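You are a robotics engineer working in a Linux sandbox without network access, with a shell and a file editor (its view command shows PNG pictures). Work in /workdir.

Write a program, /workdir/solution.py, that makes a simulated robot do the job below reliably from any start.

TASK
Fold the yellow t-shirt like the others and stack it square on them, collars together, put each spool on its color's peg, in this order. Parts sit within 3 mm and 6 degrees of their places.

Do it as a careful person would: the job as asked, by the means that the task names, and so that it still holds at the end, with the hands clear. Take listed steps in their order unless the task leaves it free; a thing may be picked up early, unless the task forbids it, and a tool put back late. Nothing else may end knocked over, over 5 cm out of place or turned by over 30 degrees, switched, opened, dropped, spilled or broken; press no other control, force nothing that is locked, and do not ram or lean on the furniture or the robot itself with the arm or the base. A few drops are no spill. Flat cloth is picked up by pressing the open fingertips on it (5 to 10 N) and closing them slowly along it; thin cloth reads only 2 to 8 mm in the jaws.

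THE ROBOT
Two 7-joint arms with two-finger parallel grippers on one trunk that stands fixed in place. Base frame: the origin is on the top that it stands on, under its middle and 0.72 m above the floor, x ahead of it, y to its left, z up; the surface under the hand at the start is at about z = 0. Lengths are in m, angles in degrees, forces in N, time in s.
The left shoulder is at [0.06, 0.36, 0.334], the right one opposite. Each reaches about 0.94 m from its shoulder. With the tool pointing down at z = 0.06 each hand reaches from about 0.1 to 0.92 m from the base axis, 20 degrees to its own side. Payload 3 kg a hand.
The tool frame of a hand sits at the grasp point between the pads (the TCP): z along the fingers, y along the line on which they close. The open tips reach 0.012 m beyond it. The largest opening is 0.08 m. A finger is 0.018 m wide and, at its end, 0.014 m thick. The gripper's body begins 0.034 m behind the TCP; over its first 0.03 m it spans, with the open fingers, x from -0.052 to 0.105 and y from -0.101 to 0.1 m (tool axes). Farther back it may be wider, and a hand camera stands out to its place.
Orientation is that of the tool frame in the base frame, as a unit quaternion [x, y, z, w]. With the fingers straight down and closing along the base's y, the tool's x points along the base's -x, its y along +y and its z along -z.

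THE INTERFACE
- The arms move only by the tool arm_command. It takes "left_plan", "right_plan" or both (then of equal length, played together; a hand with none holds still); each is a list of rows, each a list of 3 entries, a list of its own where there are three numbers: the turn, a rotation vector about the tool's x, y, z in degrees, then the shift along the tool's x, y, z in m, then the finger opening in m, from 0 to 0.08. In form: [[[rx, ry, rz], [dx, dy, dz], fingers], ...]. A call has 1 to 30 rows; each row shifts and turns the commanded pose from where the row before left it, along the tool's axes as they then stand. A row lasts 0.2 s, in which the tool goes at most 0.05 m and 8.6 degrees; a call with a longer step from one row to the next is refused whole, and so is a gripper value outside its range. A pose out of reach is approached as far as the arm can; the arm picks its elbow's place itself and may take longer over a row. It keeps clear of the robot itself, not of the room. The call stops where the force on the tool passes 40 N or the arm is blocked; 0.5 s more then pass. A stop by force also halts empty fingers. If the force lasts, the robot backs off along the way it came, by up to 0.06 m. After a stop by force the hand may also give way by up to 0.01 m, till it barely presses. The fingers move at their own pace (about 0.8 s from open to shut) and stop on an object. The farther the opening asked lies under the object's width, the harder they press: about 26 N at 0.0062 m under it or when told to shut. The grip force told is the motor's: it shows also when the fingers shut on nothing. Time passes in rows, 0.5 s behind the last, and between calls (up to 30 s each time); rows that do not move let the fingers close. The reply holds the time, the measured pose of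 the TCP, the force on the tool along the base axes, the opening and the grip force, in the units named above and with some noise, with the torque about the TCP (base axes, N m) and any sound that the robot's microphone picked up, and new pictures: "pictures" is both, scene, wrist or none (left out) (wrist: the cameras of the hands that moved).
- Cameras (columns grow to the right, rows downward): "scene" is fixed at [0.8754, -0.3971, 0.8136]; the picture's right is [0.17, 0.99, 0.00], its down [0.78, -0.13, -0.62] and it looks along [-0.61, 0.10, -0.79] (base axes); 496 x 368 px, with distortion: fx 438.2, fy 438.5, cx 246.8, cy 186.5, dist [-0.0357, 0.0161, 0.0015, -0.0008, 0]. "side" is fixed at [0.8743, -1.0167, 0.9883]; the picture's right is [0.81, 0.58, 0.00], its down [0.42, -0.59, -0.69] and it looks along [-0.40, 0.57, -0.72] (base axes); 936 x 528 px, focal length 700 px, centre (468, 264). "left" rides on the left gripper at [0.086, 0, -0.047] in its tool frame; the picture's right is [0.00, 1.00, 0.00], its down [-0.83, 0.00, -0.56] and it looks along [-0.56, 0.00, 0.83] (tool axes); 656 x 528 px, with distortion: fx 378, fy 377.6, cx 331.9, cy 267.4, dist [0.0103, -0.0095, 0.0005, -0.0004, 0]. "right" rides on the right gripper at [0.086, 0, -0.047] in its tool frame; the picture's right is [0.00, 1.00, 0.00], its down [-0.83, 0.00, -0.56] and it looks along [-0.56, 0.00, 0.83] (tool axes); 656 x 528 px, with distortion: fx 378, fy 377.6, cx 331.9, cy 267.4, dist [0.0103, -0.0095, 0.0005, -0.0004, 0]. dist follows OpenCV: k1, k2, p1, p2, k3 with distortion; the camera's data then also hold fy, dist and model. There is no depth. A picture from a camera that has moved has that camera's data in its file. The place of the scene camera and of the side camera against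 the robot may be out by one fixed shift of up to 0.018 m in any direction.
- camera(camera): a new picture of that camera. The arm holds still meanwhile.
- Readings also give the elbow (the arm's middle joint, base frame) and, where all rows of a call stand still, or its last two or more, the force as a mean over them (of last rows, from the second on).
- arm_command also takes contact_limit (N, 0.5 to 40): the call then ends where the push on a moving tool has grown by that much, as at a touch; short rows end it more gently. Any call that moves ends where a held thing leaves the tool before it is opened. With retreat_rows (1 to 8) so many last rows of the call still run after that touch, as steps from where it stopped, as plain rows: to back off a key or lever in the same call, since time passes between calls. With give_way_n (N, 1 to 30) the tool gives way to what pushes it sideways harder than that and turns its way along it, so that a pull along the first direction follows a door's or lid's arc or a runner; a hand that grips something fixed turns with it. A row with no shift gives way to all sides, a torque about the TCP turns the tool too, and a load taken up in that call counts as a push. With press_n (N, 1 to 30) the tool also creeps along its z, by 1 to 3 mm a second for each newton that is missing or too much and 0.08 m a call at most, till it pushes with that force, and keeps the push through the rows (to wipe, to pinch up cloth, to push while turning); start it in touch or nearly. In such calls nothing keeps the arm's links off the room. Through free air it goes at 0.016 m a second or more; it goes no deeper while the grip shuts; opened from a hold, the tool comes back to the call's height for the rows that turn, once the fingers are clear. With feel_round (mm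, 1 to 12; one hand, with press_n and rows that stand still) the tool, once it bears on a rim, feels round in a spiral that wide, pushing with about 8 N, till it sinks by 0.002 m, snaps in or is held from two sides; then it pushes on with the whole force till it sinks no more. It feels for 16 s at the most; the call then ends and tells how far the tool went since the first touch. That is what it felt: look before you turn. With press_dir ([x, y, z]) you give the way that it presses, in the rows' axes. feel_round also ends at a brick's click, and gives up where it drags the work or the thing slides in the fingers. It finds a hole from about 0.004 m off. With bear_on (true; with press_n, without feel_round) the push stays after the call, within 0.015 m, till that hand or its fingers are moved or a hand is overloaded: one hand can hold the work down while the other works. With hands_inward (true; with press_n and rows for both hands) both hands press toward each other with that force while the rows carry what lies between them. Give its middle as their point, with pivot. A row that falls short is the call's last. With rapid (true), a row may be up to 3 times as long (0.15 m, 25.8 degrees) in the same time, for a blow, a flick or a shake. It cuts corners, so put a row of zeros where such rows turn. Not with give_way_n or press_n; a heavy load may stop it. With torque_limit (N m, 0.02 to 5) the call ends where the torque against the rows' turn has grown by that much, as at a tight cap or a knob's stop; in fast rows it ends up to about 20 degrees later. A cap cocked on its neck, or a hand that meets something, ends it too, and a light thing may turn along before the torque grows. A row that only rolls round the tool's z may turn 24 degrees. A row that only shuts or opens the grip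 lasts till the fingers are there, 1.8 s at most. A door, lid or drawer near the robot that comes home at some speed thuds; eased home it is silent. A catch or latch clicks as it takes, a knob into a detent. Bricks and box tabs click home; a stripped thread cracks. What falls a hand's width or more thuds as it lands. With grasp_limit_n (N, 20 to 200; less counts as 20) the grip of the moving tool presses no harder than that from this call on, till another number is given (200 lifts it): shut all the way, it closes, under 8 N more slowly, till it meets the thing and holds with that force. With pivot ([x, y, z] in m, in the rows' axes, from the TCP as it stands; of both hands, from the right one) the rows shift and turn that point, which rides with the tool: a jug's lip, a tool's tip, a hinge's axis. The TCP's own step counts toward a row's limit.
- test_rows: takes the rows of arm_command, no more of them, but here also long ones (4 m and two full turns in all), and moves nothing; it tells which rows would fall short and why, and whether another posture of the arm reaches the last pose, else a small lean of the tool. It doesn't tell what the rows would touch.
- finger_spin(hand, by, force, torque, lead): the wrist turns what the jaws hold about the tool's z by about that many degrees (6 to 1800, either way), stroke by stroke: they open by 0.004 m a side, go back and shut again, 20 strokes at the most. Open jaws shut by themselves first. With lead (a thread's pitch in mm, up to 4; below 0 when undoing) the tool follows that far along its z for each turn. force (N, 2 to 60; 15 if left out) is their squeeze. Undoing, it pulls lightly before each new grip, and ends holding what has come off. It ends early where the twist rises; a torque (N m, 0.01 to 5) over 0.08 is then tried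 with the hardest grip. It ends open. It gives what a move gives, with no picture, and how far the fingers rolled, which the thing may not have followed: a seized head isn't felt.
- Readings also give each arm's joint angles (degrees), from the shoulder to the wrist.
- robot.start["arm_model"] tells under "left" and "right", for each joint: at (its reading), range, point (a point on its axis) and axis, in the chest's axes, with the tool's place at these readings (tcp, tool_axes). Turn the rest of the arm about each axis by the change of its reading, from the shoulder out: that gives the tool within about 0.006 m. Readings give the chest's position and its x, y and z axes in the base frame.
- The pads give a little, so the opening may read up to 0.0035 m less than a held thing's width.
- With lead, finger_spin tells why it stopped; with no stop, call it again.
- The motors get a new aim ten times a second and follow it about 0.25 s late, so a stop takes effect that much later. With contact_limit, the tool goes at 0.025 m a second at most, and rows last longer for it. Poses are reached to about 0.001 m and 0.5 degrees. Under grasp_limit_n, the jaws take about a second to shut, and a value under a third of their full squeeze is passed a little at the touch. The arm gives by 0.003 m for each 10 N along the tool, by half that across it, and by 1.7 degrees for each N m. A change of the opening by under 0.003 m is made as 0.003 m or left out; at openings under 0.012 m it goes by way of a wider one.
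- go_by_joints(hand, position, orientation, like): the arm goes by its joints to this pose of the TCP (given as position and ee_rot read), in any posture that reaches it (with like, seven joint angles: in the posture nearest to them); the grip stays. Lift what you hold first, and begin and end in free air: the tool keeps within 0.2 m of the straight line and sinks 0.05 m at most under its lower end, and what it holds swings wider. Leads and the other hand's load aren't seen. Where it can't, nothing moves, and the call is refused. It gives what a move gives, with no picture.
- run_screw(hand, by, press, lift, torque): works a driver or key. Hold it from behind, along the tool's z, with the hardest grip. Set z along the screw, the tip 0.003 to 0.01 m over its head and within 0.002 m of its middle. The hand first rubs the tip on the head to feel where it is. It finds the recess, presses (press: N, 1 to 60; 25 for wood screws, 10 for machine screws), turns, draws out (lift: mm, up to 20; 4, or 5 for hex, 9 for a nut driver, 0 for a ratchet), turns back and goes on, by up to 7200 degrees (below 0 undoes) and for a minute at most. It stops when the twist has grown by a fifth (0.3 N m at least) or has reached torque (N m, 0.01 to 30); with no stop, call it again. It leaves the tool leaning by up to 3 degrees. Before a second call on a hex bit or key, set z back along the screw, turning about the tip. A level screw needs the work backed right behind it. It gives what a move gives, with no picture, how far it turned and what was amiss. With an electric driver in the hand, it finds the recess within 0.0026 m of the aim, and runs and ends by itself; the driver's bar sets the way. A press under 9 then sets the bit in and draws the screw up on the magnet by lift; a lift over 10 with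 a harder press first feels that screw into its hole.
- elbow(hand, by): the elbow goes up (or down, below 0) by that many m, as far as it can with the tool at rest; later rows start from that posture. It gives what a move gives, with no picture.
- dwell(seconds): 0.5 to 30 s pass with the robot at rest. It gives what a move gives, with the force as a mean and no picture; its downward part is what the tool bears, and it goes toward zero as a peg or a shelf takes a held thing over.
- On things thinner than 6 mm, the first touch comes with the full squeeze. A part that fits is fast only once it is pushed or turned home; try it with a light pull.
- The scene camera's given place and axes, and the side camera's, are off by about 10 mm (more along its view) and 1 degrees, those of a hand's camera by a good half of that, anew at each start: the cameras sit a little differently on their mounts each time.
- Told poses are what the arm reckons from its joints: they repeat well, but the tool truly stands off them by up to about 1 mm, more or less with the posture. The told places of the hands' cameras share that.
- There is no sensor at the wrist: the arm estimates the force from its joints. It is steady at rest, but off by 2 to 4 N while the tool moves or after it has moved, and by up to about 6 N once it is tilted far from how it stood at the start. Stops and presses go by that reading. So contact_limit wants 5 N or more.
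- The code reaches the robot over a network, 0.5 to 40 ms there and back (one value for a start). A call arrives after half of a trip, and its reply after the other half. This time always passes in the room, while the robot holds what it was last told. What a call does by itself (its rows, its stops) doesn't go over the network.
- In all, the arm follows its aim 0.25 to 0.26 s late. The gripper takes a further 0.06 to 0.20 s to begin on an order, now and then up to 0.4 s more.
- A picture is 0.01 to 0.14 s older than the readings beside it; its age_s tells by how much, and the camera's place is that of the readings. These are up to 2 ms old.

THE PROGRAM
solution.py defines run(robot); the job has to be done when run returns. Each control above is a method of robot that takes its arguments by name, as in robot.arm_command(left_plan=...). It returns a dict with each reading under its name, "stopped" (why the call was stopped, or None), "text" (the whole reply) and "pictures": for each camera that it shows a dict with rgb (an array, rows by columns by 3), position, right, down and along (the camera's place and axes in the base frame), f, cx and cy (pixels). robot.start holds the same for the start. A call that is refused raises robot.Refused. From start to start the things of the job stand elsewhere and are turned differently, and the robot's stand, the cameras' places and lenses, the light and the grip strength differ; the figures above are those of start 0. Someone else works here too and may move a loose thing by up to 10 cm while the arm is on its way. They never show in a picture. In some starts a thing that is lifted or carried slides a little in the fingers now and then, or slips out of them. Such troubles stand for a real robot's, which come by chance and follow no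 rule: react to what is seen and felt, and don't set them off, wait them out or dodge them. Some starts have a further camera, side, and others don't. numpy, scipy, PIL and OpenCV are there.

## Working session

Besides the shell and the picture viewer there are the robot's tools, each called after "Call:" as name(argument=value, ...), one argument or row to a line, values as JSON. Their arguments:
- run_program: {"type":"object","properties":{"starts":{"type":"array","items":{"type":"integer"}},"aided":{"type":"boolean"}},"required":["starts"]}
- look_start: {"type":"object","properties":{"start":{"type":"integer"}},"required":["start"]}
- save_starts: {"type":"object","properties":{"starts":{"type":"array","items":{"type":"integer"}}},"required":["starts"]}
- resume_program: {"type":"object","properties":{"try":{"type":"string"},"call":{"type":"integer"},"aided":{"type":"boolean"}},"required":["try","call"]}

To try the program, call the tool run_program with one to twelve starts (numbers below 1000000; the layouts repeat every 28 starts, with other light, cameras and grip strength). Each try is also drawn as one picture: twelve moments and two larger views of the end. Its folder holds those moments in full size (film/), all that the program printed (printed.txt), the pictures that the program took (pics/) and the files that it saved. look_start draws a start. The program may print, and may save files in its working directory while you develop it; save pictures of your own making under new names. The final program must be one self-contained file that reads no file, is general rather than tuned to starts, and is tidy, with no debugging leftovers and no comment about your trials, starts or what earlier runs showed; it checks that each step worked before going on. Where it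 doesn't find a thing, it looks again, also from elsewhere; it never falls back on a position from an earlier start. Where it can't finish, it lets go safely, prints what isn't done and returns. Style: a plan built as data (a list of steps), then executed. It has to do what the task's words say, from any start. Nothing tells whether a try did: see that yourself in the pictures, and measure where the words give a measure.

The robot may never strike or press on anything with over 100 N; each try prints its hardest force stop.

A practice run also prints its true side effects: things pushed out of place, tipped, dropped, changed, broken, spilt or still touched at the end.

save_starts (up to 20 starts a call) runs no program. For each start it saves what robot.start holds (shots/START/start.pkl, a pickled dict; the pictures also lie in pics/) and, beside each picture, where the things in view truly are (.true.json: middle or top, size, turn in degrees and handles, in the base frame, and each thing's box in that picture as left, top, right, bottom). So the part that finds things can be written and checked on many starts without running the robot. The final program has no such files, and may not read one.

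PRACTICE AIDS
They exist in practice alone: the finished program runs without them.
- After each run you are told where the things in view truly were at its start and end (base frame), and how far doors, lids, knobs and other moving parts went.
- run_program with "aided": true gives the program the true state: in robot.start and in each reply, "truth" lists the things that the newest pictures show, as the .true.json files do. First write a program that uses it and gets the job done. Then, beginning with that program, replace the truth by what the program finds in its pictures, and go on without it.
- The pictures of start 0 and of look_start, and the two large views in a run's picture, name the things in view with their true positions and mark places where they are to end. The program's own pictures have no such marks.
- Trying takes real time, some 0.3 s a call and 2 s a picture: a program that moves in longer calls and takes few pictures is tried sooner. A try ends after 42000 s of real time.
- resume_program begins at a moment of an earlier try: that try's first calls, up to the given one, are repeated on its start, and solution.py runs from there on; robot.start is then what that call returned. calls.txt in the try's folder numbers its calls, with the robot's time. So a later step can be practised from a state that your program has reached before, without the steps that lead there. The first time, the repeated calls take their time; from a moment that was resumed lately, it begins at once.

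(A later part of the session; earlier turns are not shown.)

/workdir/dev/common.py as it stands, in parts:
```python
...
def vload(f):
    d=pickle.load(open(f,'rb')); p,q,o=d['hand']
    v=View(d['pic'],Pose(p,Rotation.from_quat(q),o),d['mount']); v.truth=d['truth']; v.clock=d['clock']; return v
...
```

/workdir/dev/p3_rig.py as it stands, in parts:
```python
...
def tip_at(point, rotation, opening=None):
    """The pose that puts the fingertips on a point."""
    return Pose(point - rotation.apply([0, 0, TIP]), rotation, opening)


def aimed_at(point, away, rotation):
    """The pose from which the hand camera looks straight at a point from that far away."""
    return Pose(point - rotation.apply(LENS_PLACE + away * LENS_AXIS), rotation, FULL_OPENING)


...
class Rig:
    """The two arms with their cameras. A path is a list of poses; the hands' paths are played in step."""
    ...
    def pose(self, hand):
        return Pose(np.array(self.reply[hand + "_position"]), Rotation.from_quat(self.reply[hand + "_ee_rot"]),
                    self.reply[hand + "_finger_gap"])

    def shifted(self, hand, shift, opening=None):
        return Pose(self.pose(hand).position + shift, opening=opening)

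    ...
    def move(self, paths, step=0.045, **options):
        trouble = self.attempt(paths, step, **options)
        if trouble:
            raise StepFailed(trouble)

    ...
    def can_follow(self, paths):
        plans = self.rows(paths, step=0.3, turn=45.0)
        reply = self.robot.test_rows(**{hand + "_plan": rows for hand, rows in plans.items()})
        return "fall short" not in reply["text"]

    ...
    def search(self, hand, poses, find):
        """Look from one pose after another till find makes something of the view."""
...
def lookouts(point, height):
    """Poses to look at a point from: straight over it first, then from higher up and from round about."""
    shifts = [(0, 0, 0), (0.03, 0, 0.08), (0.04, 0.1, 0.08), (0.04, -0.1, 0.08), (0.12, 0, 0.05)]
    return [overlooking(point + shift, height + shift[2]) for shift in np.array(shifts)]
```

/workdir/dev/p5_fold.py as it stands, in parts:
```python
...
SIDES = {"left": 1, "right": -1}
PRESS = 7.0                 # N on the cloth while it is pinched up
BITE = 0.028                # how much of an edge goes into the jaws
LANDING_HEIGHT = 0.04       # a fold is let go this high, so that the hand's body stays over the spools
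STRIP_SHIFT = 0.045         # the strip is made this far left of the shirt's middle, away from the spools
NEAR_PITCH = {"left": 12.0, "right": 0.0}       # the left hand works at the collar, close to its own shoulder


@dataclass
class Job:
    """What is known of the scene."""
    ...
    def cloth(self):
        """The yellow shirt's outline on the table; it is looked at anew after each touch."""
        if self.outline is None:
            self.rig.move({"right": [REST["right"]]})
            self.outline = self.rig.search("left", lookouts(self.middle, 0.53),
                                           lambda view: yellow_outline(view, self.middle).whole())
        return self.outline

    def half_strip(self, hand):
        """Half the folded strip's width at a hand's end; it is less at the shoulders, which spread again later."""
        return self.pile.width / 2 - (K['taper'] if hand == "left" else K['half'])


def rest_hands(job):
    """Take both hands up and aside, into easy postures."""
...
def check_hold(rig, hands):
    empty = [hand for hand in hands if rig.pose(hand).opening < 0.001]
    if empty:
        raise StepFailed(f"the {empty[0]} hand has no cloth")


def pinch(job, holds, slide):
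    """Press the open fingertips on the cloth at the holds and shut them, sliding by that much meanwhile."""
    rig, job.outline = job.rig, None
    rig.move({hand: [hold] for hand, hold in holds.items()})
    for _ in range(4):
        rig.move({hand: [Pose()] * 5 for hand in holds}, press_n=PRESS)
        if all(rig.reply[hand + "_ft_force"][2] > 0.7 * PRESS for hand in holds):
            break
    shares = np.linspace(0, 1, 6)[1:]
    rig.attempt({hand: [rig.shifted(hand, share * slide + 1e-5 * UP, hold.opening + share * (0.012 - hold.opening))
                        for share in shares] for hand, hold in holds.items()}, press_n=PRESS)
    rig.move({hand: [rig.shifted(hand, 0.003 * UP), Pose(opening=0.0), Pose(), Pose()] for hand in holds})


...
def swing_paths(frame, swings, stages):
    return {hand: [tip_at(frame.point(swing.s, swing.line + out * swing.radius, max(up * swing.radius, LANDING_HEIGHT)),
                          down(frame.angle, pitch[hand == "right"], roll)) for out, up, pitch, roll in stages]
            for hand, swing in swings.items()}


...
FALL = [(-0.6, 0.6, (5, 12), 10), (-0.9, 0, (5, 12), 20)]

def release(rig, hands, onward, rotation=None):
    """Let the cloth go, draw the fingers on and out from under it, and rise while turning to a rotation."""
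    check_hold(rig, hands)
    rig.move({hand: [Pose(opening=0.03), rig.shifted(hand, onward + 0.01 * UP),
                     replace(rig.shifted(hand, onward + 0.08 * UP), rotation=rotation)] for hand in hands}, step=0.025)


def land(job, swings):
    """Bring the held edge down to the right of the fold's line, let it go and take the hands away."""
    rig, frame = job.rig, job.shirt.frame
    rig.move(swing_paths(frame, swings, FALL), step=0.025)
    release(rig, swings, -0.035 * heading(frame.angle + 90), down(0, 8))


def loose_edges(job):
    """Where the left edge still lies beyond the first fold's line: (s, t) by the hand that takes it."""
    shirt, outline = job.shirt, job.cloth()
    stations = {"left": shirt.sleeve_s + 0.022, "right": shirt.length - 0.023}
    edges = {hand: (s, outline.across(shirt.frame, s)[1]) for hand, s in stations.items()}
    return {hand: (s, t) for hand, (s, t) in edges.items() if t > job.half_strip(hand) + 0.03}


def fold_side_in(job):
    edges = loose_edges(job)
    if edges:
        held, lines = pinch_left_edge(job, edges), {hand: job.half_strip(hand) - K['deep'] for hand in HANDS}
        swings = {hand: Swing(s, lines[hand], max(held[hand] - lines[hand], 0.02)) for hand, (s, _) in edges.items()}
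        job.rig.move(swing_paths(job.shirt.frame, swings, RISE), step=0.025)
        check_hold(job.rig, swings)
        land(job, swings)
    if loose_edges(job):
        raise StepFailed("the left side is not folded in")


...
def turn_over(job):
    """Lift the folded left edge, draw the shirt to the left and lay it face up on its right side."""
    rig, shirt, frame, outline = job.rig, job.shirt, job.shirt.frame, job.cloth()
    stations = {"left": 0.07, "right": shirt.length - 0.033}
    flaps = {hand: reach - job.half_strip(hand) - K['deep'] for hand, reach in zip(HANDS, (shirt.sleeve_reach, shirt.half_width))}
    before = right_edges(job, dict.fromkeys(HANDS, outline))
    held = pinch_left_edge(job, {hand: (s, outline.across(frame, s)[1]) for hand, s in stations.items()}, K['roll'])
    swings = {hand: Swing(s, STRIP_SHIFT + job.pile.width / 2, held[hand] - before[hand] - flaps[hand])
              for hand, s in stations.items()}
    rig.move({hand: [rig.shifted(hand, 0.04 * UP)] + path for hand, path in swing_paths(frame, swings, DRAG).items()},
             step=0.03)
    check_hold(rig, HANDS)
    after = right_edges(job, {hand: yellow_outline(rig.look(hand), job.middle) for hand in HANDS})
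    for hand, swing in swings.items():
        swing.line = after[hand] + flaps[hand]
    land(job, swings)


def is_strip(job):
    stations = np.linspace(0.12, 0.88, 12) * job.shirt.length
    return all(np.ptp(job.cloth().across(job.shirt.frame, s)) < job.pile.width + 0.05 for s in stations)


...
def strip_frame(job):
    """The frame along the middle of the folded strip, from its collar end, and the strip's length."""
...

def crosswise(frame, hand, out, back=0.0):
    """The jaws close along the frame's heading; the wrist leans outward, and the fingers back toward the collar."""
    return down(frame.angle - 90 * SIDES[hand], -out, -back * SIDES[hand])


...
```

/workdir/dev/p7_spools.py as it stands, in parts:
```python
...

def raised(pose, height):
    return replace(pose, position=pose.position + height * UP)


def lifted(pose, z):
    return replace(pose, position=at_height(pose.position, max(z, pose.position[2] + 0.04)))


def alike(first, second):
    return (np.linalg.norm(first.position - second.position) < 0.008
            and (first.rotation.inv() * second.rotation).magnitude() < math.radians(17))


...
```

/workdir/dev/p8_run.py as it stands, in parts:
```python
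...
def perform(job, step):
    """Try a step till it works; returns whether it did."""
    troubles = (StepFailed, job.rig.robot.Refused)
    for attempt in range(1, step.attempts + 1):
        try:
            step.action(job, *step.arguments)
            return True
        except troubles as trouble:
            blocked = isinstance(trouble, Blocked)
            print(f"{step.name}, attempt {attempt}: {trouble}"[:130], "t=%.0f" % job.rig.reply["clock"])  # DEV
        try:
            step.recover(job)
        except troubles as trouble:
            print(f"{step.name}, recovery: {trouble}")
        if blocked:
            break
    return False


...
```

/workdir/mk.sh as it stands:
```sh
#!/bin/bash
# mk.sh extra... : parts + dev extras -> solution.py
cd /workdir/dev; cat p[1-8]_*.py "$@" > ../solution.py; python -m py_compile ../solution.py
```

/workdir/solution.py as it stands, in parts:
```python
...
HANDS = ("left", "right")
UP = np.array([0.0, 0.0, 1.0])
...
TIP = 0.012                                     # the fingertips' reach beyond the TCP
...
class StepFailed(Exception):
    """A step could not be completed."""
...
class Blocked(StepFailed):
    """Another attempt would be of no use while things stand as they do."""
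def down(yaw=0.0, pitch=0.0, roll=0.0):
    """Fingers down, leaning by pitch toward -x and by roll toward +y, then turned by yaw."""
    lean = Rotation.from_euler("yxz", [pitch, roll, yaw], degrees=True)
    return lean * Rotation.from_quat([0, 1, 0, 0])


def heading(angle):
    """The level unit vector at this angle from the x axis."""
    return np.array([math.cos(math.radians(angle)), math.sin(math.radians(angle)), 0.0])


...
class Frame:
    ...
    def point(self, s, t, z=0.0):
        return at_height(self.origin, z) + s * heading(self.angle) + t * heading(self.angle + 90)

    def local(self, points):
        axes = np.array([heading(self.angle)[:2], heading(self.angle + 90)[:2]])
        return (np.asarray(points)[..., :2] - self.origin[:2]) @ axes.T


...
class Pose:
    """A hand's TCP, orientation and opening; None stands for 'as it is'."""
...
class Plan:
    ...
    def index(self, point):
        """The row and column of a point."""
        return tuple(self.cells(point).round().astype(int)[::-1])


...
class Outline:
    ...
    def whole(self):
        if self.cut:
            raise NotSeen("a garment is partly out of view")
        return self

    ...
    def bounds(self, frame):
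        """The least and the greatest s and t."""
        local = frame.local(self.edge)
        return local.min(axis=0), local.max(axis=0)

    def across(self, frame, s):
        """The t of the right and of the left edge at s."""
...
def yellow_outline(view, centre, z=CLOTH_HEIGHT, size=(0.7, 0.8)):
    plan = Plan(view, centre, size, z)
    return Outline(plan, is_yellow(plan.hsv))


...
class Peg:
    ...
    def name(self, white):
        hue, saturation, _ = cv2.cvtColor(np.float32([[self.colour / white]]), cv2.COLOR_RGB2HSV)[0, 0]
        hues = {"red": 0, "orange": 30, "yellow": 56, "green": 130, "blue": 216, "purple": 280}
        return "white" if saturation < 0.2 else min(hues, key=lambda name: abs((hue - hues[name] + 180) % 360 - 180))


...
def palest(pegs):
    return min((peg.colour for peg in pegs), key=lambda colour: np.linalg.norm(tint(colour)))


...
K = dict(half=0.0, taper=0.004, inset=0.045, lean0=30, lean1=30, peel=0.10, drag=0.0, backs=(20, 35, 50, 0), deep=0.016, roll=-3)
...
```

View /workdir/pics/a.png

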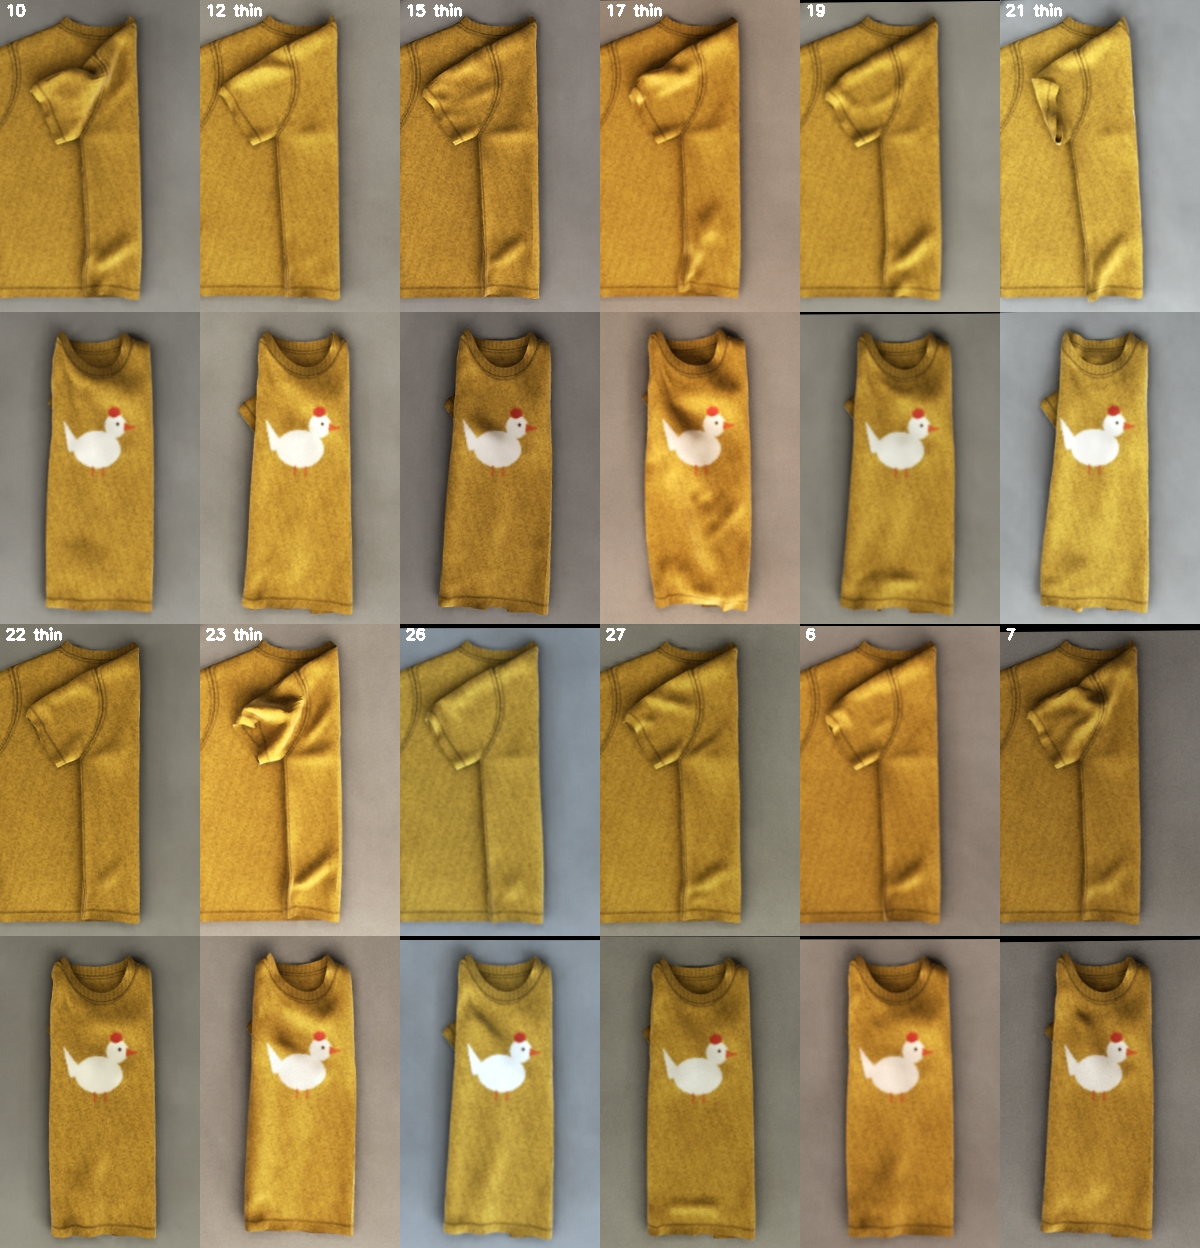

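```bash
cd /workdir/runs; cat > /tmp/pin.py <<'E'
import re,glob
for d in sorted(glob.glob('01[79]_start*')):
    L=[l for l in open(d+'/log.txt') if l.startswith('t=')]
    out=[]
    for i,l in enumerate(L):
        m=re.search(r' r \[([^\]]*)\] F=\[([^\]]*)\] gap=(\S+)',l)
        if m and 'press_n' in l and float(m.group(3))<.02:
            p=[float(x) for x in m.group(1).split()]
            if p[0]>.45: continue
            g=lambda l,h:re.search(r' %s \[([^\]]*)\] F=\[([^\]]*)\] gap=(\S+)'%h,l)
            s=''
            for h in 'lr':
                if not g(l,h): continue
                a,b,c=g(L[i-1],h),g(l,h),g(L[i+1],h)
                s+=' %s z%.1f F%.0f>z%.1f F%.0f g%.0f gap%.1f'%(h,1000*float(a.group(1).split()[2]),float(a.group(2).split()[2]),1000*float(b.group(1).split()[2]),float(b.group(2).split()[2]),1000*float(b.group(3)),1000*float(c.group(3)))
            out.append(s)
    print(d[2:].replace('_start','_').ljust(5),' |'.join(out)[:200])
E
python /tmp/pin.py
```

```text
7_0    l z18.9 F6>z18.8 F8 g12 gap6.5 r z19.7 F6>z19.3 F8 g10 gap6.3
7_1    l z19.3 F6>z19.3 F8 g11 gap6.9 r z19.2 F6>z19.2 F7 g12 gap7.3
7_11   l z18.8 F7>z19.1 F7 g10 gap7.6 r z18.7 F6>z18.8 F5 g11 gap5.9
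7_13   l z19.2 F6>z18.9 F7 g11 gap3.7 r z18.2 F6>z17.9 F8 g12 gap3.5 | l z19.2 F6>z19.3 F8 g12 gap5.3 r z17.9 F8>z17.9 F7 g11 gap3.5 | l z19.0 F5>z19.3 F7 g12 gap6.5 r z17.9 F7>z18.0 F8 g11 gap4.7 | r z18.3
7_18  
7_2    l z19.2 F6>z19.0 F8 g10 gap6.5 r z18.8 F6>z18.7 F9 g12 gap7.1
7_25   l z19.2 F8>z19.4 F10 g12 gap7.0 r z19.2 F6>z19.1 F6 g12 gap6.7
7_3    l z19.0 F6>z18.9 F8 g11 gap6.8 r z19.6 F6>z19.1 F8 g10 gap7.6
7_4    l z19.1 F6>z19.2 F7 g11 gap6.9 r z19.3 F6>z19.1 F8 g10 gap6.5
7_5    l z18.9 F7>z19.1 F10 g10 gap8.0 r z19.0 F7>z19.1 F8 g10 gap5.5 | r z19.0 F7>z19.3 F9 g12 gap7.5
7_8    l z19.0 F8>z19.1 F9 g12 gap7.3 r z19.2 F6>z19.2 F7 g11 gap6.4
7_9    l z19.6 F6>z19.5 F8 g11 gap5.0 r z17.6 F7>z17.5 F5 g12 gap4.3 | l z19.5 F8>z19.2 F8 g12 gap6.9 r z17.6 F7>z17.5 F6 g11 gap4.0 | r z17.6 F7>z17.4 F12 g11 gap4.3
9_10   l z19.4 F5>z19.0 F8 g10 gap6.4 r z19.3 F6>z19.2 F7 g12 gap6.6
9_12   l z20.1 F6>z19.4 F6 g11 gap6.1 r z20.1 F7>z20.2 F6 g11 gap4.3 | r z19.9 F6>z19.6 F8 g10 gap5.4 | r z19.6 F6>z19.6 F7 g11 gap6.2
9_15   l z20.0 F7>z19.6 F6 g11 gap5.6 r z19.5 F5>z19.1 F7 g11 gap4.4 | r z19.6 F5>z19.6 F5 g11 gap6.8
9_17   l z19.8 F5>z19.3 F9 g10 gap6.3 r z19.7 F6>z19.1 F6 g12 gap4.6 | r z18.3 F8>z18.1 F8 g12 gap3.8 | r z17.6 F7>z17.6 F8 g12 gap4.9
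9_19   l z19.5 F5>z19.7 F1 g13 gap6.5 r z19.6 F7>z20.7 F3 g11 gap6.8
9_21   l z19.9 F8>z19.7 F9 g10 gap6.9 r z20.3 F8>z19.8 F8 g12 gap4.8 | r z20.0 F7>z19.7 F9 g12 gap6.9
9_22   l z19.2 F6>z19.0 F8 g11 gap6.3 r z19.5 F8>z19.2 F8 g11 gap5.2 | r z19.8 F5>z19.4 F6 g10 gap6.7
9_23   l z19.5 F5>z19.4 F8 g10 gap7.0 r z20.1 F7>z19.7 F9 g11 gap4.8 | r z20.0 F6>z19.7 F9 g12 gap6.5
9_26   l z19.3 F7>z18.8 F8 g10 gap6.7 r z20.4 F8>z20.4 F6 g10 gap6.3
9_27   l z19.2 F6>z19.0 F6 g11 gap7.0 r z19.7 F7>z19.3 F6 g11 gap6.7
9_6    l z19.7 F6>z19.6 F6 g10 gap6.8 r z19.3 F6>z19.2 F7 g12 gap6.8
9_7    l z19.3 F7>z19.3 F7 g12 gap6.0 r z19.7 F6>z19.4 F7 g11 gap6.4
```

```bash
cd /workdir/runs; cat > /tmp/pin2.py <<'E'
import re,glob
for d in sorted(glob.glob('01[79]_start*')):
    L=[l for l in open(d+'/log.txt') if l.startswith('t=')]
    out=[]
    for i,l in enumerate(L):
        m=re.search(r' r \[([^\]]*)\] F=\[([^\]]*)\] gap=(\S+)',l)
        if m and 'press_n' in l and float(m.group(3))<.02:
            p=[float(x) for x in m.group(1).split()]
            if p[0]<.45: continue
            g=lambda l,h:re.search(r' %s \[([^\]]*)\] F=\[([^\]]*)\] gap=(\S+)'%h,l)
            s=''
            for h in 'lr':
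                if not g(l,h): continue
                a,b,c,e=g(L[i-1],h),g(l,h),g(L[i+1],h),g(L[i+3],h)
                s+=' %s z%.1f F%.0f>z%.1f F%.0f gap%.1f/%.1f'%(h,1000*float(a.group(1).split()[2]),float(a.group(2).split()[2]),1000*float(b.group(1).split()[2]),float(b.group(2).split()[2]),1000*float(c.group(3)),1000*float(e.group(3)))
            out.append(s)
    print(d[2:].replace('_start','_').ljust(5),' |'.join(out)[:200])
E
python /tmp/pin2.py; cd ../dev; python - <<'E'
from common import *
ims=[]
for d in ('017_start9','017_start13','019_start17','019_start6'):
    fs=sorted(glob.glob(f'/workdir/runs/{d}/v0[12]*.pkl'))
    i=[k for k,f in enumerate(fs) if f.endswith('r.pkl')][0]
    col=[cv2.resize(vload(f).rgb,None,fx=.6,fy=.6,interpolation=cv2.INTER_AREA) for f in fs[i-2:i+2]]
    ims.append(np.hstack(col))
cv2.imwrite('../pics/a.png',np.vstack(ims)[...,::-1])
E
```

```text
7_0    l z15.2 F20>z15.7 F8 gap2.9/2.9 r z14.3 F7>z14.3 F8 gap4.0/3.6 | l z16.9 F7>z17.1 F9 gap4.7/4.6 r z16.0 F7>z16.2 F6 gap4.6/4.4
7_1    l z15.8 F6>z15.3 F26 gap2.2/2.1 r z14.4 F6>z14.6 F10 gap3.9/3.7 | l z16.1 F6>z17.2 F9 gap5.4/5.0 r z14.8 F7>z15.8 F9 gap4.0/4.0
7_11   l z15.6 F10>z16.0 F2 gap2.3/2.3 r z13.3 F9>z13.7 F7 gap4.2/4.0 | l z17.3 F8>z17.6 F7 gap4.4/4.2 r z15.5 F7>z15.7 F6 gap4.2/4.2
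7_13   l z15.6 F6>z15.3 F7 gap3.0/3.0 r z15.3 F7>z15.5 F6 gap4.5/4.5 | l z17.5 F6>z17.3 F10 gap3.2/3.2 r z17.1 F6>z17.1 F8 gap2.0/2.0
7_18   l z15.9 F6>z16.1 F4 gap2.3/2.0 r z14.5 F7>z14.4 F11 gap3.5/3.1 | l z18.2 F7>z18.1 F7 gap4.3/4.3 r z16.1 F7>z16.3 F8 gap2.7/2.7 | l z17.5 F6>z17.4 F8 gap3.9/3.9 r z16.3 F7>z16.5 F7 gap4.7/4.3
7_2    l z15.7 F7>z15.7 F6 gap2.1/2.1 r z14.4 F8>z14.6 F7 gap3.8/2.3 | l z17.3 F7>z17.4 F8 gap4.6/4.4 r z16.3 F7>z16.4 F7 gap3.4/2.5
7_25   l z15.4 F7>z15.6 F9 gap1.9/1.9 r z14.5 F7>z14.5 F9 gap3.4/3.4 | l z16.2 F6>z17.0 F7 gap4.3/4.1 r z14.7 F6>z15.8 F8 gap4.1/4.1
7_3    l z15.7 F17>z15.4 F18 gap3.6/3.6 r z14.6 F6>z14.9 F7 gap5.0/4.7 | l z15.9 F8>z16.6 F8 gap4.0/4.0 r z15.0 F6>z16.1 F7 gap4.0/3.6
7_4    l z15.8 F5>z16.2 F3 gap2.2/2.1 r z14.6 F6>z14.9 F6 gap4.2/4.0 | l z17.7 F7>z17.8 F7 gap4.2/4.2 r z16.4 F7>z16.5 F7 gap4.0/3.8
7_5    l z15.5 F7>z15.6 F6 gap2.2/2.2 r z14.3 F7>z14.3 F8 gap4.0/4.0 | l z16.9 F11>z17.3 F8 gap4.7/4.3 r z15.8 F7>z16.3 F6 gap4.7/4.3
7_8    l z15.7 F9>z15.6 F12 gap2.6/2.6 r z14.3 F8>z14.5 F8 gap4.6/4.6 | l z16.2 F7>z17.0 F5 gap4.0/4.0 r z14.7 F7>z15.6 F6 gap4.6/4.4
7_9    l z15.7 F5>z15.7 F6 gap3.3/3.3 r z14.5 F8>z14.7 F5 gap4.0/4.0 | l z17.3 F6>z17.6 F9 gap4.3/4.3 r z16.3 F7>z16.5 F8 gap3.6/2.3
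9_10   l z15.6 F5>z15.9 F3 gap2.0/2.0 r z14.8 F5>z14.8 F6 gap3.3/3.1 | l z16.2 F7>z17.1 F7 gap5.3/4.8 r z15.1 F7>z15.8 F8 gap4.2/4.0
9_12   l z15.4 F5>z16.4 F2 gap1.9/1.8 r z14.0 F7>z14.1 F6 gap4.5/4.5 | l z16.0 F5>z16.7 F7 gap4.2/4.2 r z15.0 F5>z15.7 F7 gap4.2/4.0
9_15   l z15.6 F8>z16.2 F1 gap2.8/2.8 r z14.5 F6>z14.4 F7 gap4.8/4.6 | l z16.3 F7>z17.5 F4 gap4.6/4.4 r z15.0 F5>z15.8 F6 gap4.2/4.0
9_17   l z15.8 F6>z15.7 F15 gap2.4/2.4 r z15.0 F6>z15.2 F7 gap2.4/2.4 | l z16.3 F5>z17.3 F8 gap3.8/3.8 r z15.5 F7>z16.5 F7 gap2.4/2.1
9_19   l z15.5 F7>z15.9 F7 gap1.9/1.9 r z14.7 F6>z14.8 F6 gap3.7/3.4 | l z15.9 F6>z16.8 F8 gap3.7/3.7 r z15.2 F6>z16.3 F6 gap3.4/3.1
9_21   l z16.2 F8>z16.3 F7 gap3.9/3.9 r z14.9 F6>z15.3 F6 gap3.9/3.7 | l z16.1 F6>z17.1 F9 gap4.1/4.1 r z15.2 F7>z16.5 F5 gap3.9/3.7
9_22   l z15.1 F29>z15.3 F23 gap2.2/2.2 r z14.1 F10>z14.3 F7 gap3.3/3.3 | l z16.0 F6>z16.8 F7 gap4.1/4.1 r z14.6 F8>z15.4 F8 gap4.1/4.1
9_23   l z15.3 F12>z16.4 F2 gap2.2/2.2 r z15.5 F7>z15.7 F5 gap4.6/4.3 | l z15.9 F6>z16.8 F9 gap3.8/3.8 r z15.7 F7>z16.9 F6 gap4.3/4.1
9_26   l z15.6 F9>z16.3 F2 gap2.6/2.6 r z14.6 F7>z14.8 F8 gap4.4/4.4 | l z16.2 F7>z17.0 F7 gap3.3/3.3 r z15.0 F6>z16.0 F7 gap4.1/4.1
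9_27   l z16.3 F1>z15.8 F2 gap2.2/2.2 r z14.7 F7>z14.9 F6 gap4.1/3.7 | l z15.9 F8>z17.8 F2 gap4.1/4.1 r z15.0 F6>z17.0 F2 gap3.7/3.3
9_6    l z15.6 F5>z15.9 F2 gap2.3/2.3 r z14.6 F7>z14.7 F6 gap4.6/4.6 | l z15.7 F8>z16.7 F7 gap4.2/4.2 r z14.9 F6>z15.7 F7 gap3.8/3.8
9_7    l z15.3 F6>z15.7 F2 gap2.4/2.3 r z14.8 F7>z14.7 F8 gap4.6/4.4 | l z15.9 F6>z16.9 F7 gap3.9/3.9 r z15.1 F7>z16.1 F5 gap3.9/3.9
```

View /workdir/pics/a.png

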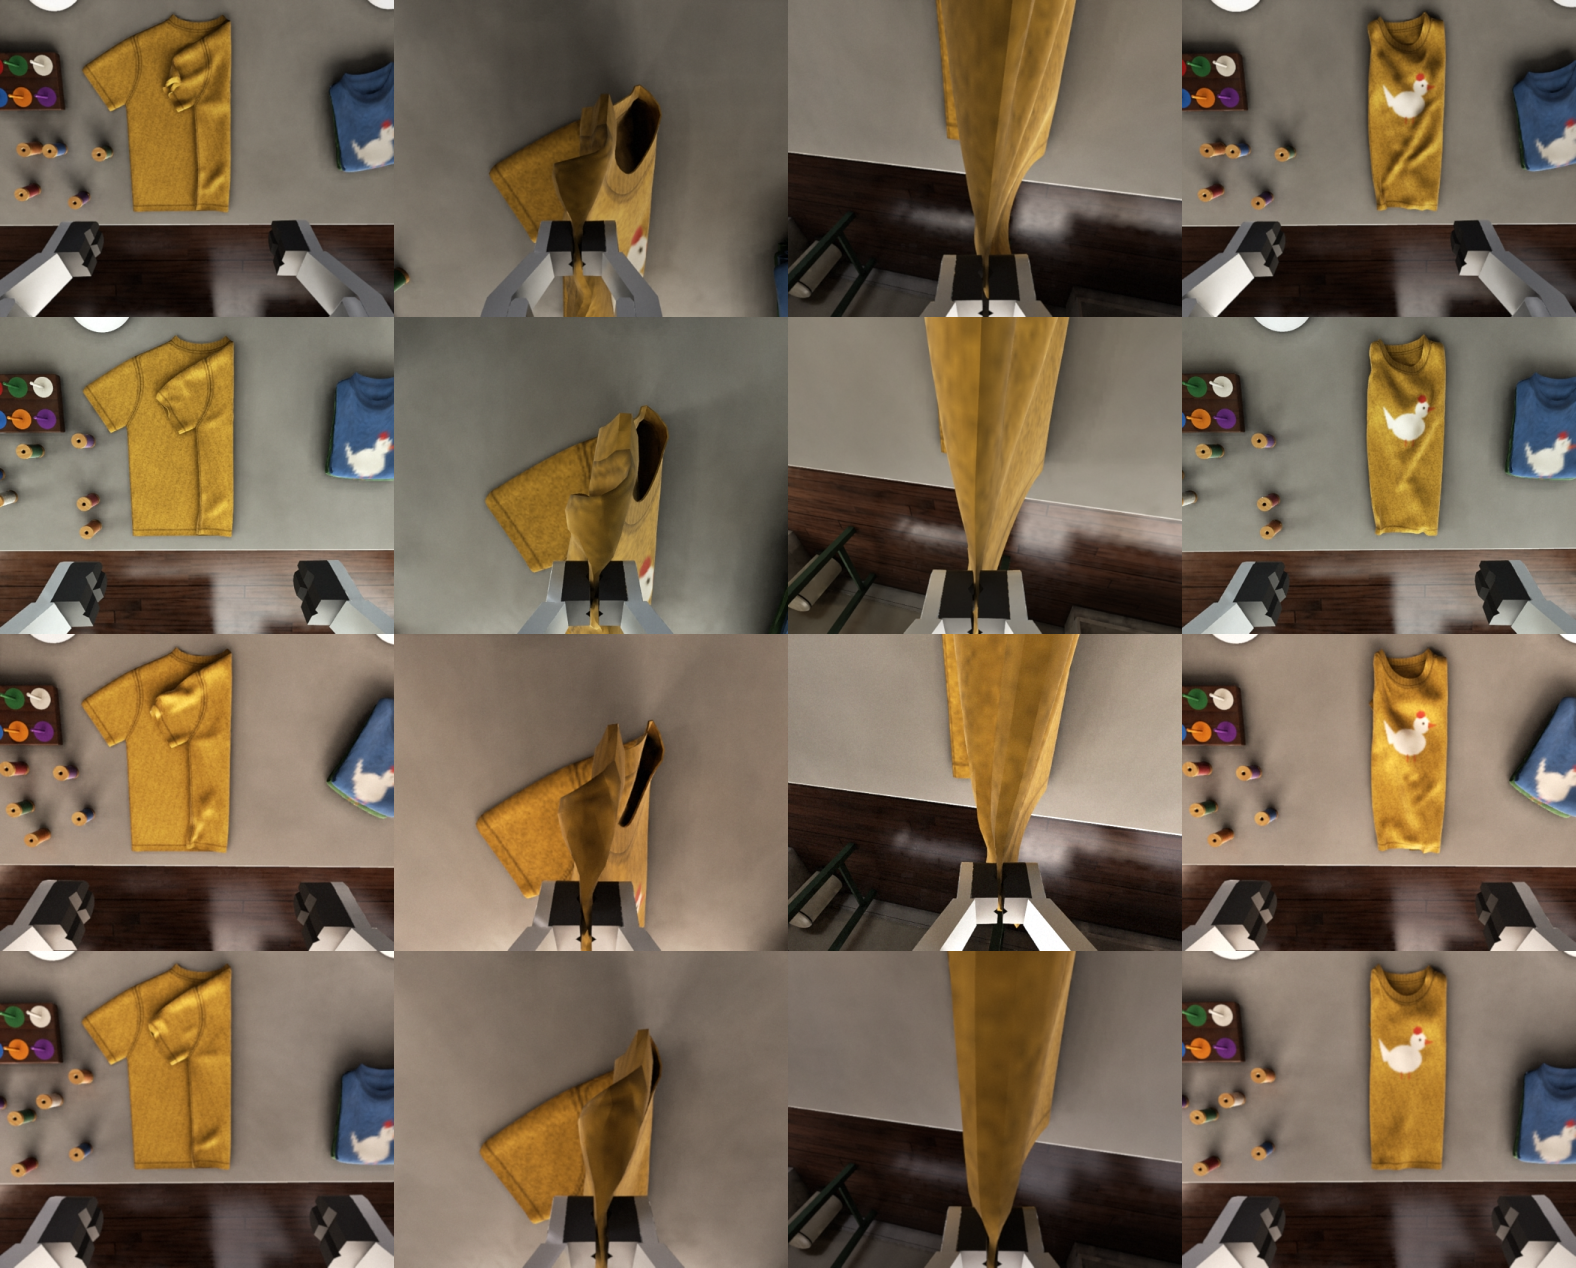

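```bash
cd /workdir/dev; python - <<'E'
s=open('p5_fold.py').read()
def rep(a,b,n=1):
    global s
    assert s.count(a)==n,(a,s.count(a))
    s=s.replace(a,b)
def between(a,b,new):
    global s
    i=s.index(a); j=s.index(b,i) if b else len(s); s=s[:i]+new+s[j:]
rep('''BITE = 0.028 ''','''LAYER = 0.0007              # the least that a layer of cloth adds to the opening
BITE = 0.028 ''')
rep('''LANDING_HEIGHT = 0.04 ''','''UNROLL = 0.017              # the first flap is made this much wider, as it unrolls when the shirt is turned over
LANDING_HEIGHT = 0.04 ''')
rep('''NEAR_PITCH = {''','''STRIP_LEAN = 30.0           # side by side on the strip, the hands lean apart by this much
NEAR_PITCH = {''')
rep("(K['taper'] if hand == \"left\" else K['half'])",'(0.004 if hand == "left" else 0.0)')
between('def pinch(job','@dataclass\nclass Swing','''def gather(rig, holds, slide):
    """Press the open fingertips on the cloth at the holds and shut them, sliding by that much meanwhile."""
    rig.move({hand: [hold] for hand, hold in holds.items()})
    for _ in range(4):
        rig.move({hand: [Pose()] * 5 for hand in holds}, press_n=PRESS)
        if all(rig.reply[hand + "_ft_force"][2] > 0.7 * PRESS for hand in holds):
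            break
    shares = np.linspace(0, 1, 6)[1:]
    rig.attempt({hand: [rig.shifted(hand, share * slide + 1e-5 * UP, hold.opening + share * (0.012 - hold.opening))
                        for share in shares] for hand, hold in holds.items()}, press_n=PRESS)
    rig.move({hand: [rig.shifted(hand, 0.003 * UP), Pose(opening=0.0), Pose(), Pose()] for hand in holds})


def pinch(job, holds, layers, slide, aside):
    """Pinch the cloth up at the holds. A hand that gets too few layers tries again, moved aside by its shift."""
    rig, job.outline = job.rig, None
    rig.move({hand: [raised(hold, 0.07)] for hand, hold in holds.items()})
    gather(rig, holds, slide)
    for attempt in (1, 2):
        thin = {hand: replace(hold, position=hold.position + attempt * aside[hand])
                for hand, hold in holds.items() if rig.pose(hand).opening < layers * LAYER}
        if thin:
            rig.move({hand: [Pose(opening=hold.opening)] for hand, hold in thin.items()})
            rig.move({hand: [raised(hold, 0.01)] for hand, hold in thin.items()})
            gather(rig, thin, slide)
    check_hold(rig, holds)


def pinch_left_edge(job, edges, layers, roll=0):
    """Pinch the shirt's left edge at each hand's (s, t); returns the t at which each hand then holds it."""
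    frame, opening, holds = job.shirt.frame, 0.042, {}
    for hand, (s, t) in edges.items():
        off_pile = np.abs(job.pile.frame.local(frame.point(s, t))) - [job.pile.length / 2, job.pile.width / 2]
        outer_finger = t + min(opening - BITE, np.linalg.norm(np.maximum(off_pile, 0)) - 0.032)
        holds[hand] = tip_at(frame.point(s, outer_finger - opening / 2, 0.007),
                             down(frame.angle, NEAR_PITCH[hand], roll), opening)
    inward = -heading(frame.angle + 90)
    pinch(job, holds, layers, (opening - 0.012) / 2 * inward, dict.fromkeys(holds, 0.003 * inward))
    return {hand: frame.local(job.rig.pose(hand).position)[1] for hand in holds}


''')
between('def release(','def loose_edges','''def land(job, swings):
    """Bring the held edge down to the right of the fold's line, let it go and draw the fingers on and up."""
    rig, frame = job.rig, job.shirt.frame
    rig.move(swing_paths(frame, swings, FALL), step=0.025)
    check_hold(rig, swings)
    onward = -0.035 * heading(frame.angle + 90)
    rig.move({hand: [Pose(opening=0.03), rig.shifted(hand, onward + 0.01 * UP),
                     replace(rig.shifted(hand, onward + 0.08 * UP), rotation=down(0, 8))] for hand in swings}, step=0.025)


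''')
rep('''        held, lines = pinch_left_edge(job, edges), {hand: job.half_strip(hand) - K['deep'] for hand in HANDS}
''','''        held, lines = pinch_left_edge(job, edges, layers=2), {hand: job.half_strip(hand) - UNROLL for hand in HANDS}
''')
rep('''    flaps = {hand: reach - job.half_strip(hand) - K['deep'] for hand, reach in zip(HANDS, (shirt.sleeve_reach, shirt.half_width))}
''','''    reaches = {"left": shirt.sleeve_reach, "right": shirt.half_width}
    flaps = {hand: reach - job.half_strip(hand) - UNROLL for hand, reach in reaches.items()}
''')
rep('''    held = pinch_left_edge(job, {hand: (s, outline.across(frame, s)[1]) for hand, s in stations.items()}, K['roll'])
''','''    edges = {hand: (s, outline.across(frame, s)[1]) for hand, s in stations.items()}
    held = pinch_left_edge(job, edges, layers=4, roll=-3)
''')
between('def crosswise(',None,'''def crosswise(frame, hand, out=STRIP_LEAN, back=0.0):
    """The jaws close along the frame's heading; the wrist leans outward, and the fingers back toward the collar."""
    return down(frame.angle - 90 * SIDES[hand], -out, -back * SIDES[hand])


def lift_strip(job):
    """Pinch the strip's middle and peel it off the table; returns each hand's t on it, and how far it hangs."""
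    rig = job.rig
    frame, length = strip_frame(job)
    hang, leftward = length / 2 + 0.006, heading(frame.angle + 90)
    apart = max(np.ptp(job.cloth().across(frame, hang + 0.03)) / 2 - 0.045, 0.04)
    rig.move({hand: [tip_at(frame.point(hang, side * 0.2, 0.17), crosswise(frame, hand))] for hand, side in SIDES.items()})
    holds = {hand: tip_at(frame.point(hang, side * apart, 0.011), crosswise(frame, hand), 0.05) for hand, side in SIDES.items()}
    pinch(job, holds, 8, np.zeros(3), {hand: 0.008 * side * leftward for hand, side in SIDES.items()})
    rig.move({hand: [rig.shifted(hand, 0.03 * UP)] for hand in HANDS}, step=0.02)
    check_hold(rig, HANDS)
    spread = {hand: frame.local(rig.pose(hand).position + rig.pose(hand).rotation.apply([0, 0, TIP]))[1] for hand in HANDS}
    rise = [(0.3, 0.5 * hang), (0.9, 0.9 * hang), (1.0, job.pile.height + hang + 0.015)]
    rig.move({hand: [tip_at(frame.point(hang - 0.1 * share, spread[hand], z), crosswise(frame, hand, back=20 * share))
                     for share, z in rise] for hand in HANDS}, step=0.03)
    return spread, hang


def laying_paths(job, spread, hang):
    """Paths within reach that touch the hanging ends down at the pile's collar end and lay the fold at its other end.

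    Their last two poses are for the opened fingers: they stroke the pinched fold flat, and rise."""
    pile = job.pile
    near, far, top = -pile.length / 2, pile.length / 2 - 0.026, pile.height
    stages = [(near - 0.003, top + hang + 0.015, 0), (near + 0.002, top + hang - 0.025, 0), (-0.008, top + 0.55 * hang, 0.5),
              (far, top + 0.03, 1), (far, top + 0.025, 1), (far + 0.045, top + 0.021, 1), (far + 0.055, top + 0.105, 1)]
    right_leans = [(STRIP_LEAN, 0), (STRIP_LEAN, -20), (40, -15), (45, -30)]
    for back, right_lean in itertools.product((20, 35, 50, 0), right_leans):
        paths = {hand: [tip_at(pile.frame.point(s, spread[hand], z), crosswise(pile.frame, hand, out, back + share * (last - back)))
                        for s, z, share in stages] for hand, (out, last) in zip(HANDS, ((STRIP_LEAN, 0), right_lean))}
        if job.rig.can_follow(paths):
            return paths
    raise StepFailed("the pile is out of reach")


def stack(job):
    """Lift the strip by its middle and lay it, folded in half, on the pile."""
    rig = job.rig
    if not is_strip(job):
        raise Blocked("the shirt no longer lies folded into a strip")
    paths = laying_paths(job, *lift_strip(job))
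    rig.move({hand: path[:1] + [Pose()] * 3 for hand, path in paths.items()}, step=0.03)
    check_hold(rig, HANDS)
    if rig.attempt({hand: path[1:-2] for hand, path in paths.items()}, step=0.025):
        rig.attempt({hand: path[-4:-2] for hand, path in paths.items()}, step=0.025)
    rig.attempt({hand: [Pose(opening=0.03)] + path[-2:] for hand, path in paths.items()}, step=0.015)
    rig.attempt({hand: [tip_at(job.pile.frame.point(0.06, side * 0.16, 0.22), down(-45 * side, 0), 0.03)]
                 for hand, side in SIDES.items()})


def check_stack(job):
    pile = job.pile
    rest_hands(job)
    outline = job.rig.search("left", lookouts(pile.frame.origin, 0.45),
                             lambda view: yellow_outline(view, pile.frame.origin, pile.height + 0.02, (0.5, 0.5)).whole())
    low, high = outline.bounds(pile.frame)
    half = np.array([pile.length, pile.width]) / 2
    if max(np.abs(low + half).max(), np.abs(high - half).max()) > 0.025:
        raise StepFailed("the folded shirt is not square on the pile")
''')
open('p5_fold.py','w').write(s)

s=open('p7_spools.py').read()
between('def raised(','def alike','')
import re
s=''.join(l for l in s.splitlines(True) if '# DEV' not in l)
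open('p7_spools.py','w').write(s)
s=open('p3_rig.py').read()
rep('def aimed_at(','''def raised(pose, height):
    return replace(pose, position=pose.position + height * UP)


def lifted(pose, z):
    """The pose raised to that height, and by 0.04 at least."""
    return raised(pose, max(z - pose.position[2], 0.04))


def aimed_at(''')
open('p3_rig.py','w').write(s)
s=open('p8_run.py').read()
rep('''            print(f"{step.name}, attempt {attempt}: {trouble}"[:130], "t=%.0f" % job.rig.reply["clock"])  # DEV
''','''            print(f"{step.name}, attempt {attempt}: {trouble}")
''')
open('p8_run.py','w').write(s)
E
grep -n "K\[\|DEV\|hover\|release" p*.py; cat > dbg2.py <<'E'

import pickle
_look, _attempt, _n, _perform, _survey = Rig.look, Rig.attempt, [0], perform, survey
def _log(*a):
    with open("log.txt", "a") as f: print(*a, file=f)
def look(self, hand):
    v = _look(self, hand)
    pickle.dump(dict(pic=v.picture, hand=(v.hand.position, v.hand.rotation.as_quat(), v.hand.opening), mount=self.mounts[hand], clock=self.reply["clock"], truth=self.reply.get("truth")), open("v%03d%s.pkl" % (_n[0], hand[0]), "wb"))
    _n[0] += 1
    return v
def attempt(self, paths, step=0.045, **options):
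    why = _attempt(self, paths, step, **options)
    _log("t=%.1f v%d %s %s | " % (self.reply["clock"], _n[0], options, why and why[:90]) + " ".join("%s %s F=%s gap=%.4f g=%.0f" % (h[0], self.pose(h).position.round(4), np.round(self.reply[h + "_ft_force"], 1), self.pose(h).opening, self.reply[h + "_grip_force"]) for h in paths))
    if why and "changed by as much" not in why: _log(self.reply["text"])
    return why
def perform(job, step):
    _log("#STEP", step.name); ok = _perform(job, step)
    if "pile" in step.name: _log("#PILE", job.pile)
    return ok
def survey(job):
    _survey(job); _log("#SURVEY", [(p.name(palest(job.pegs)), s.middle.round(3).tolist(), s.angle) for p, s in job.spools.items()], sum(not p.filled for p in job.pegs))
Rig.look, Rig.attempt = look, attempt
E
cd ..; ./mk.sh dbg2.py; python -m pyflakes solution.py 2>/dev/null | head; cat dev/dry2.py | head -30
```

```text
_tip = tip_at
def tip_at(point, rotation, opening=None): return _tip(at_height(point, max(point[2], 0.03)), rotation, opening)
def check_hold(rig, hands): pass
def shot(rig): pass
def pinch(job, holds, slide):
    job.rig.move({hand: [replace(hold, position=hold.position + 0.07 * UP), hold] for hand, hold in holds.items()})
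    print("   off", [np.round(job.rig.pose(h).position - holds[h].position, 3) for h in holds])
    job.rig.move({hand: [job.rig.shifted(hand, slide, 0.0)] for hand in holds})
class Fake:
    def __init__(s, frame, pts):
        pts = np.array(pts + pts[:1]); k = np.linspace(0, len(pts) - 1, 6000)
        st = np.column_stack([np.interp(k, np.arange(len(pts)), pts[:, i]) for i in (0, 1)])
        s.edge = frame.point(st[:, :1], st[:, 1:])
    bounds, across = Outline.bounds, Outline.across
def run(robot):
    K.update(VAR[start_id(robot)])
    job = Job(Rig(robot)); rig = job.rig
    T = {t["name"]: t for t in robot.start["truth"]}
    b, y = T["folded blue t-shirt"], T["yellow t-shirt"]
    job.pile = Pile(Frame(np.array(b["centre"]), b["yaw"] - 90), 0.217, 0.179, 0.045)
    f = Frame(np.array([0.14, y["centre"][1], 0]), 0)
    job.shirt = Shirt(f, 0.448, 0.165, 0.112, 0.258); job.middle = f.point(0.224, 0)
    rig.move({"right": [REST["right"]]}); rig.move({"left": lookouts(job.middle, 0.53)[:1]})
    job.outline = Fake(f, [(0, 0.13), (0.448, 0.13), (0.448, -0.05), (0, -0.05)])
    try: stack(job)
    except StepFailed as e: print(e)
```

```bash
cd /workdir; cat > lint.py <<'E'
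import dis, builtins, types, sys, re
src=open(sys.argv[1] if len(sys.argv)>1 else 'solution.py').read(); g={'__name__':'__main__'}; code=compile(src,'s','exec'); exec(code,g)
used=set()
def walk(c):
    for i in dis.get_instructions(c):
        if i.opname in('LOAD_GLOBAL','LOAD_NAME'):
            used.add(i.argval)
            if i.opname=='LOAD_GLOBAL' and i.argval not in g and not hasattr(builtins,i.argval): print('undefined',i.argval,'in',c.co_name)
    for k in c.co_consts:
        if isinstance(k,types.CodeType): walk(k)
walk(code)
print('unused',[n for n in g if n not in used and not n.startswith('__')])
print('lines',src.count('\n'),'longest',max(map(len,src.splitlines())), 'over120', sum(len(l)>120 for l in src.splitlines()))
E
python lint.py
```

```text
unused ['run']
lines 1355 longest 281 over120 22
```

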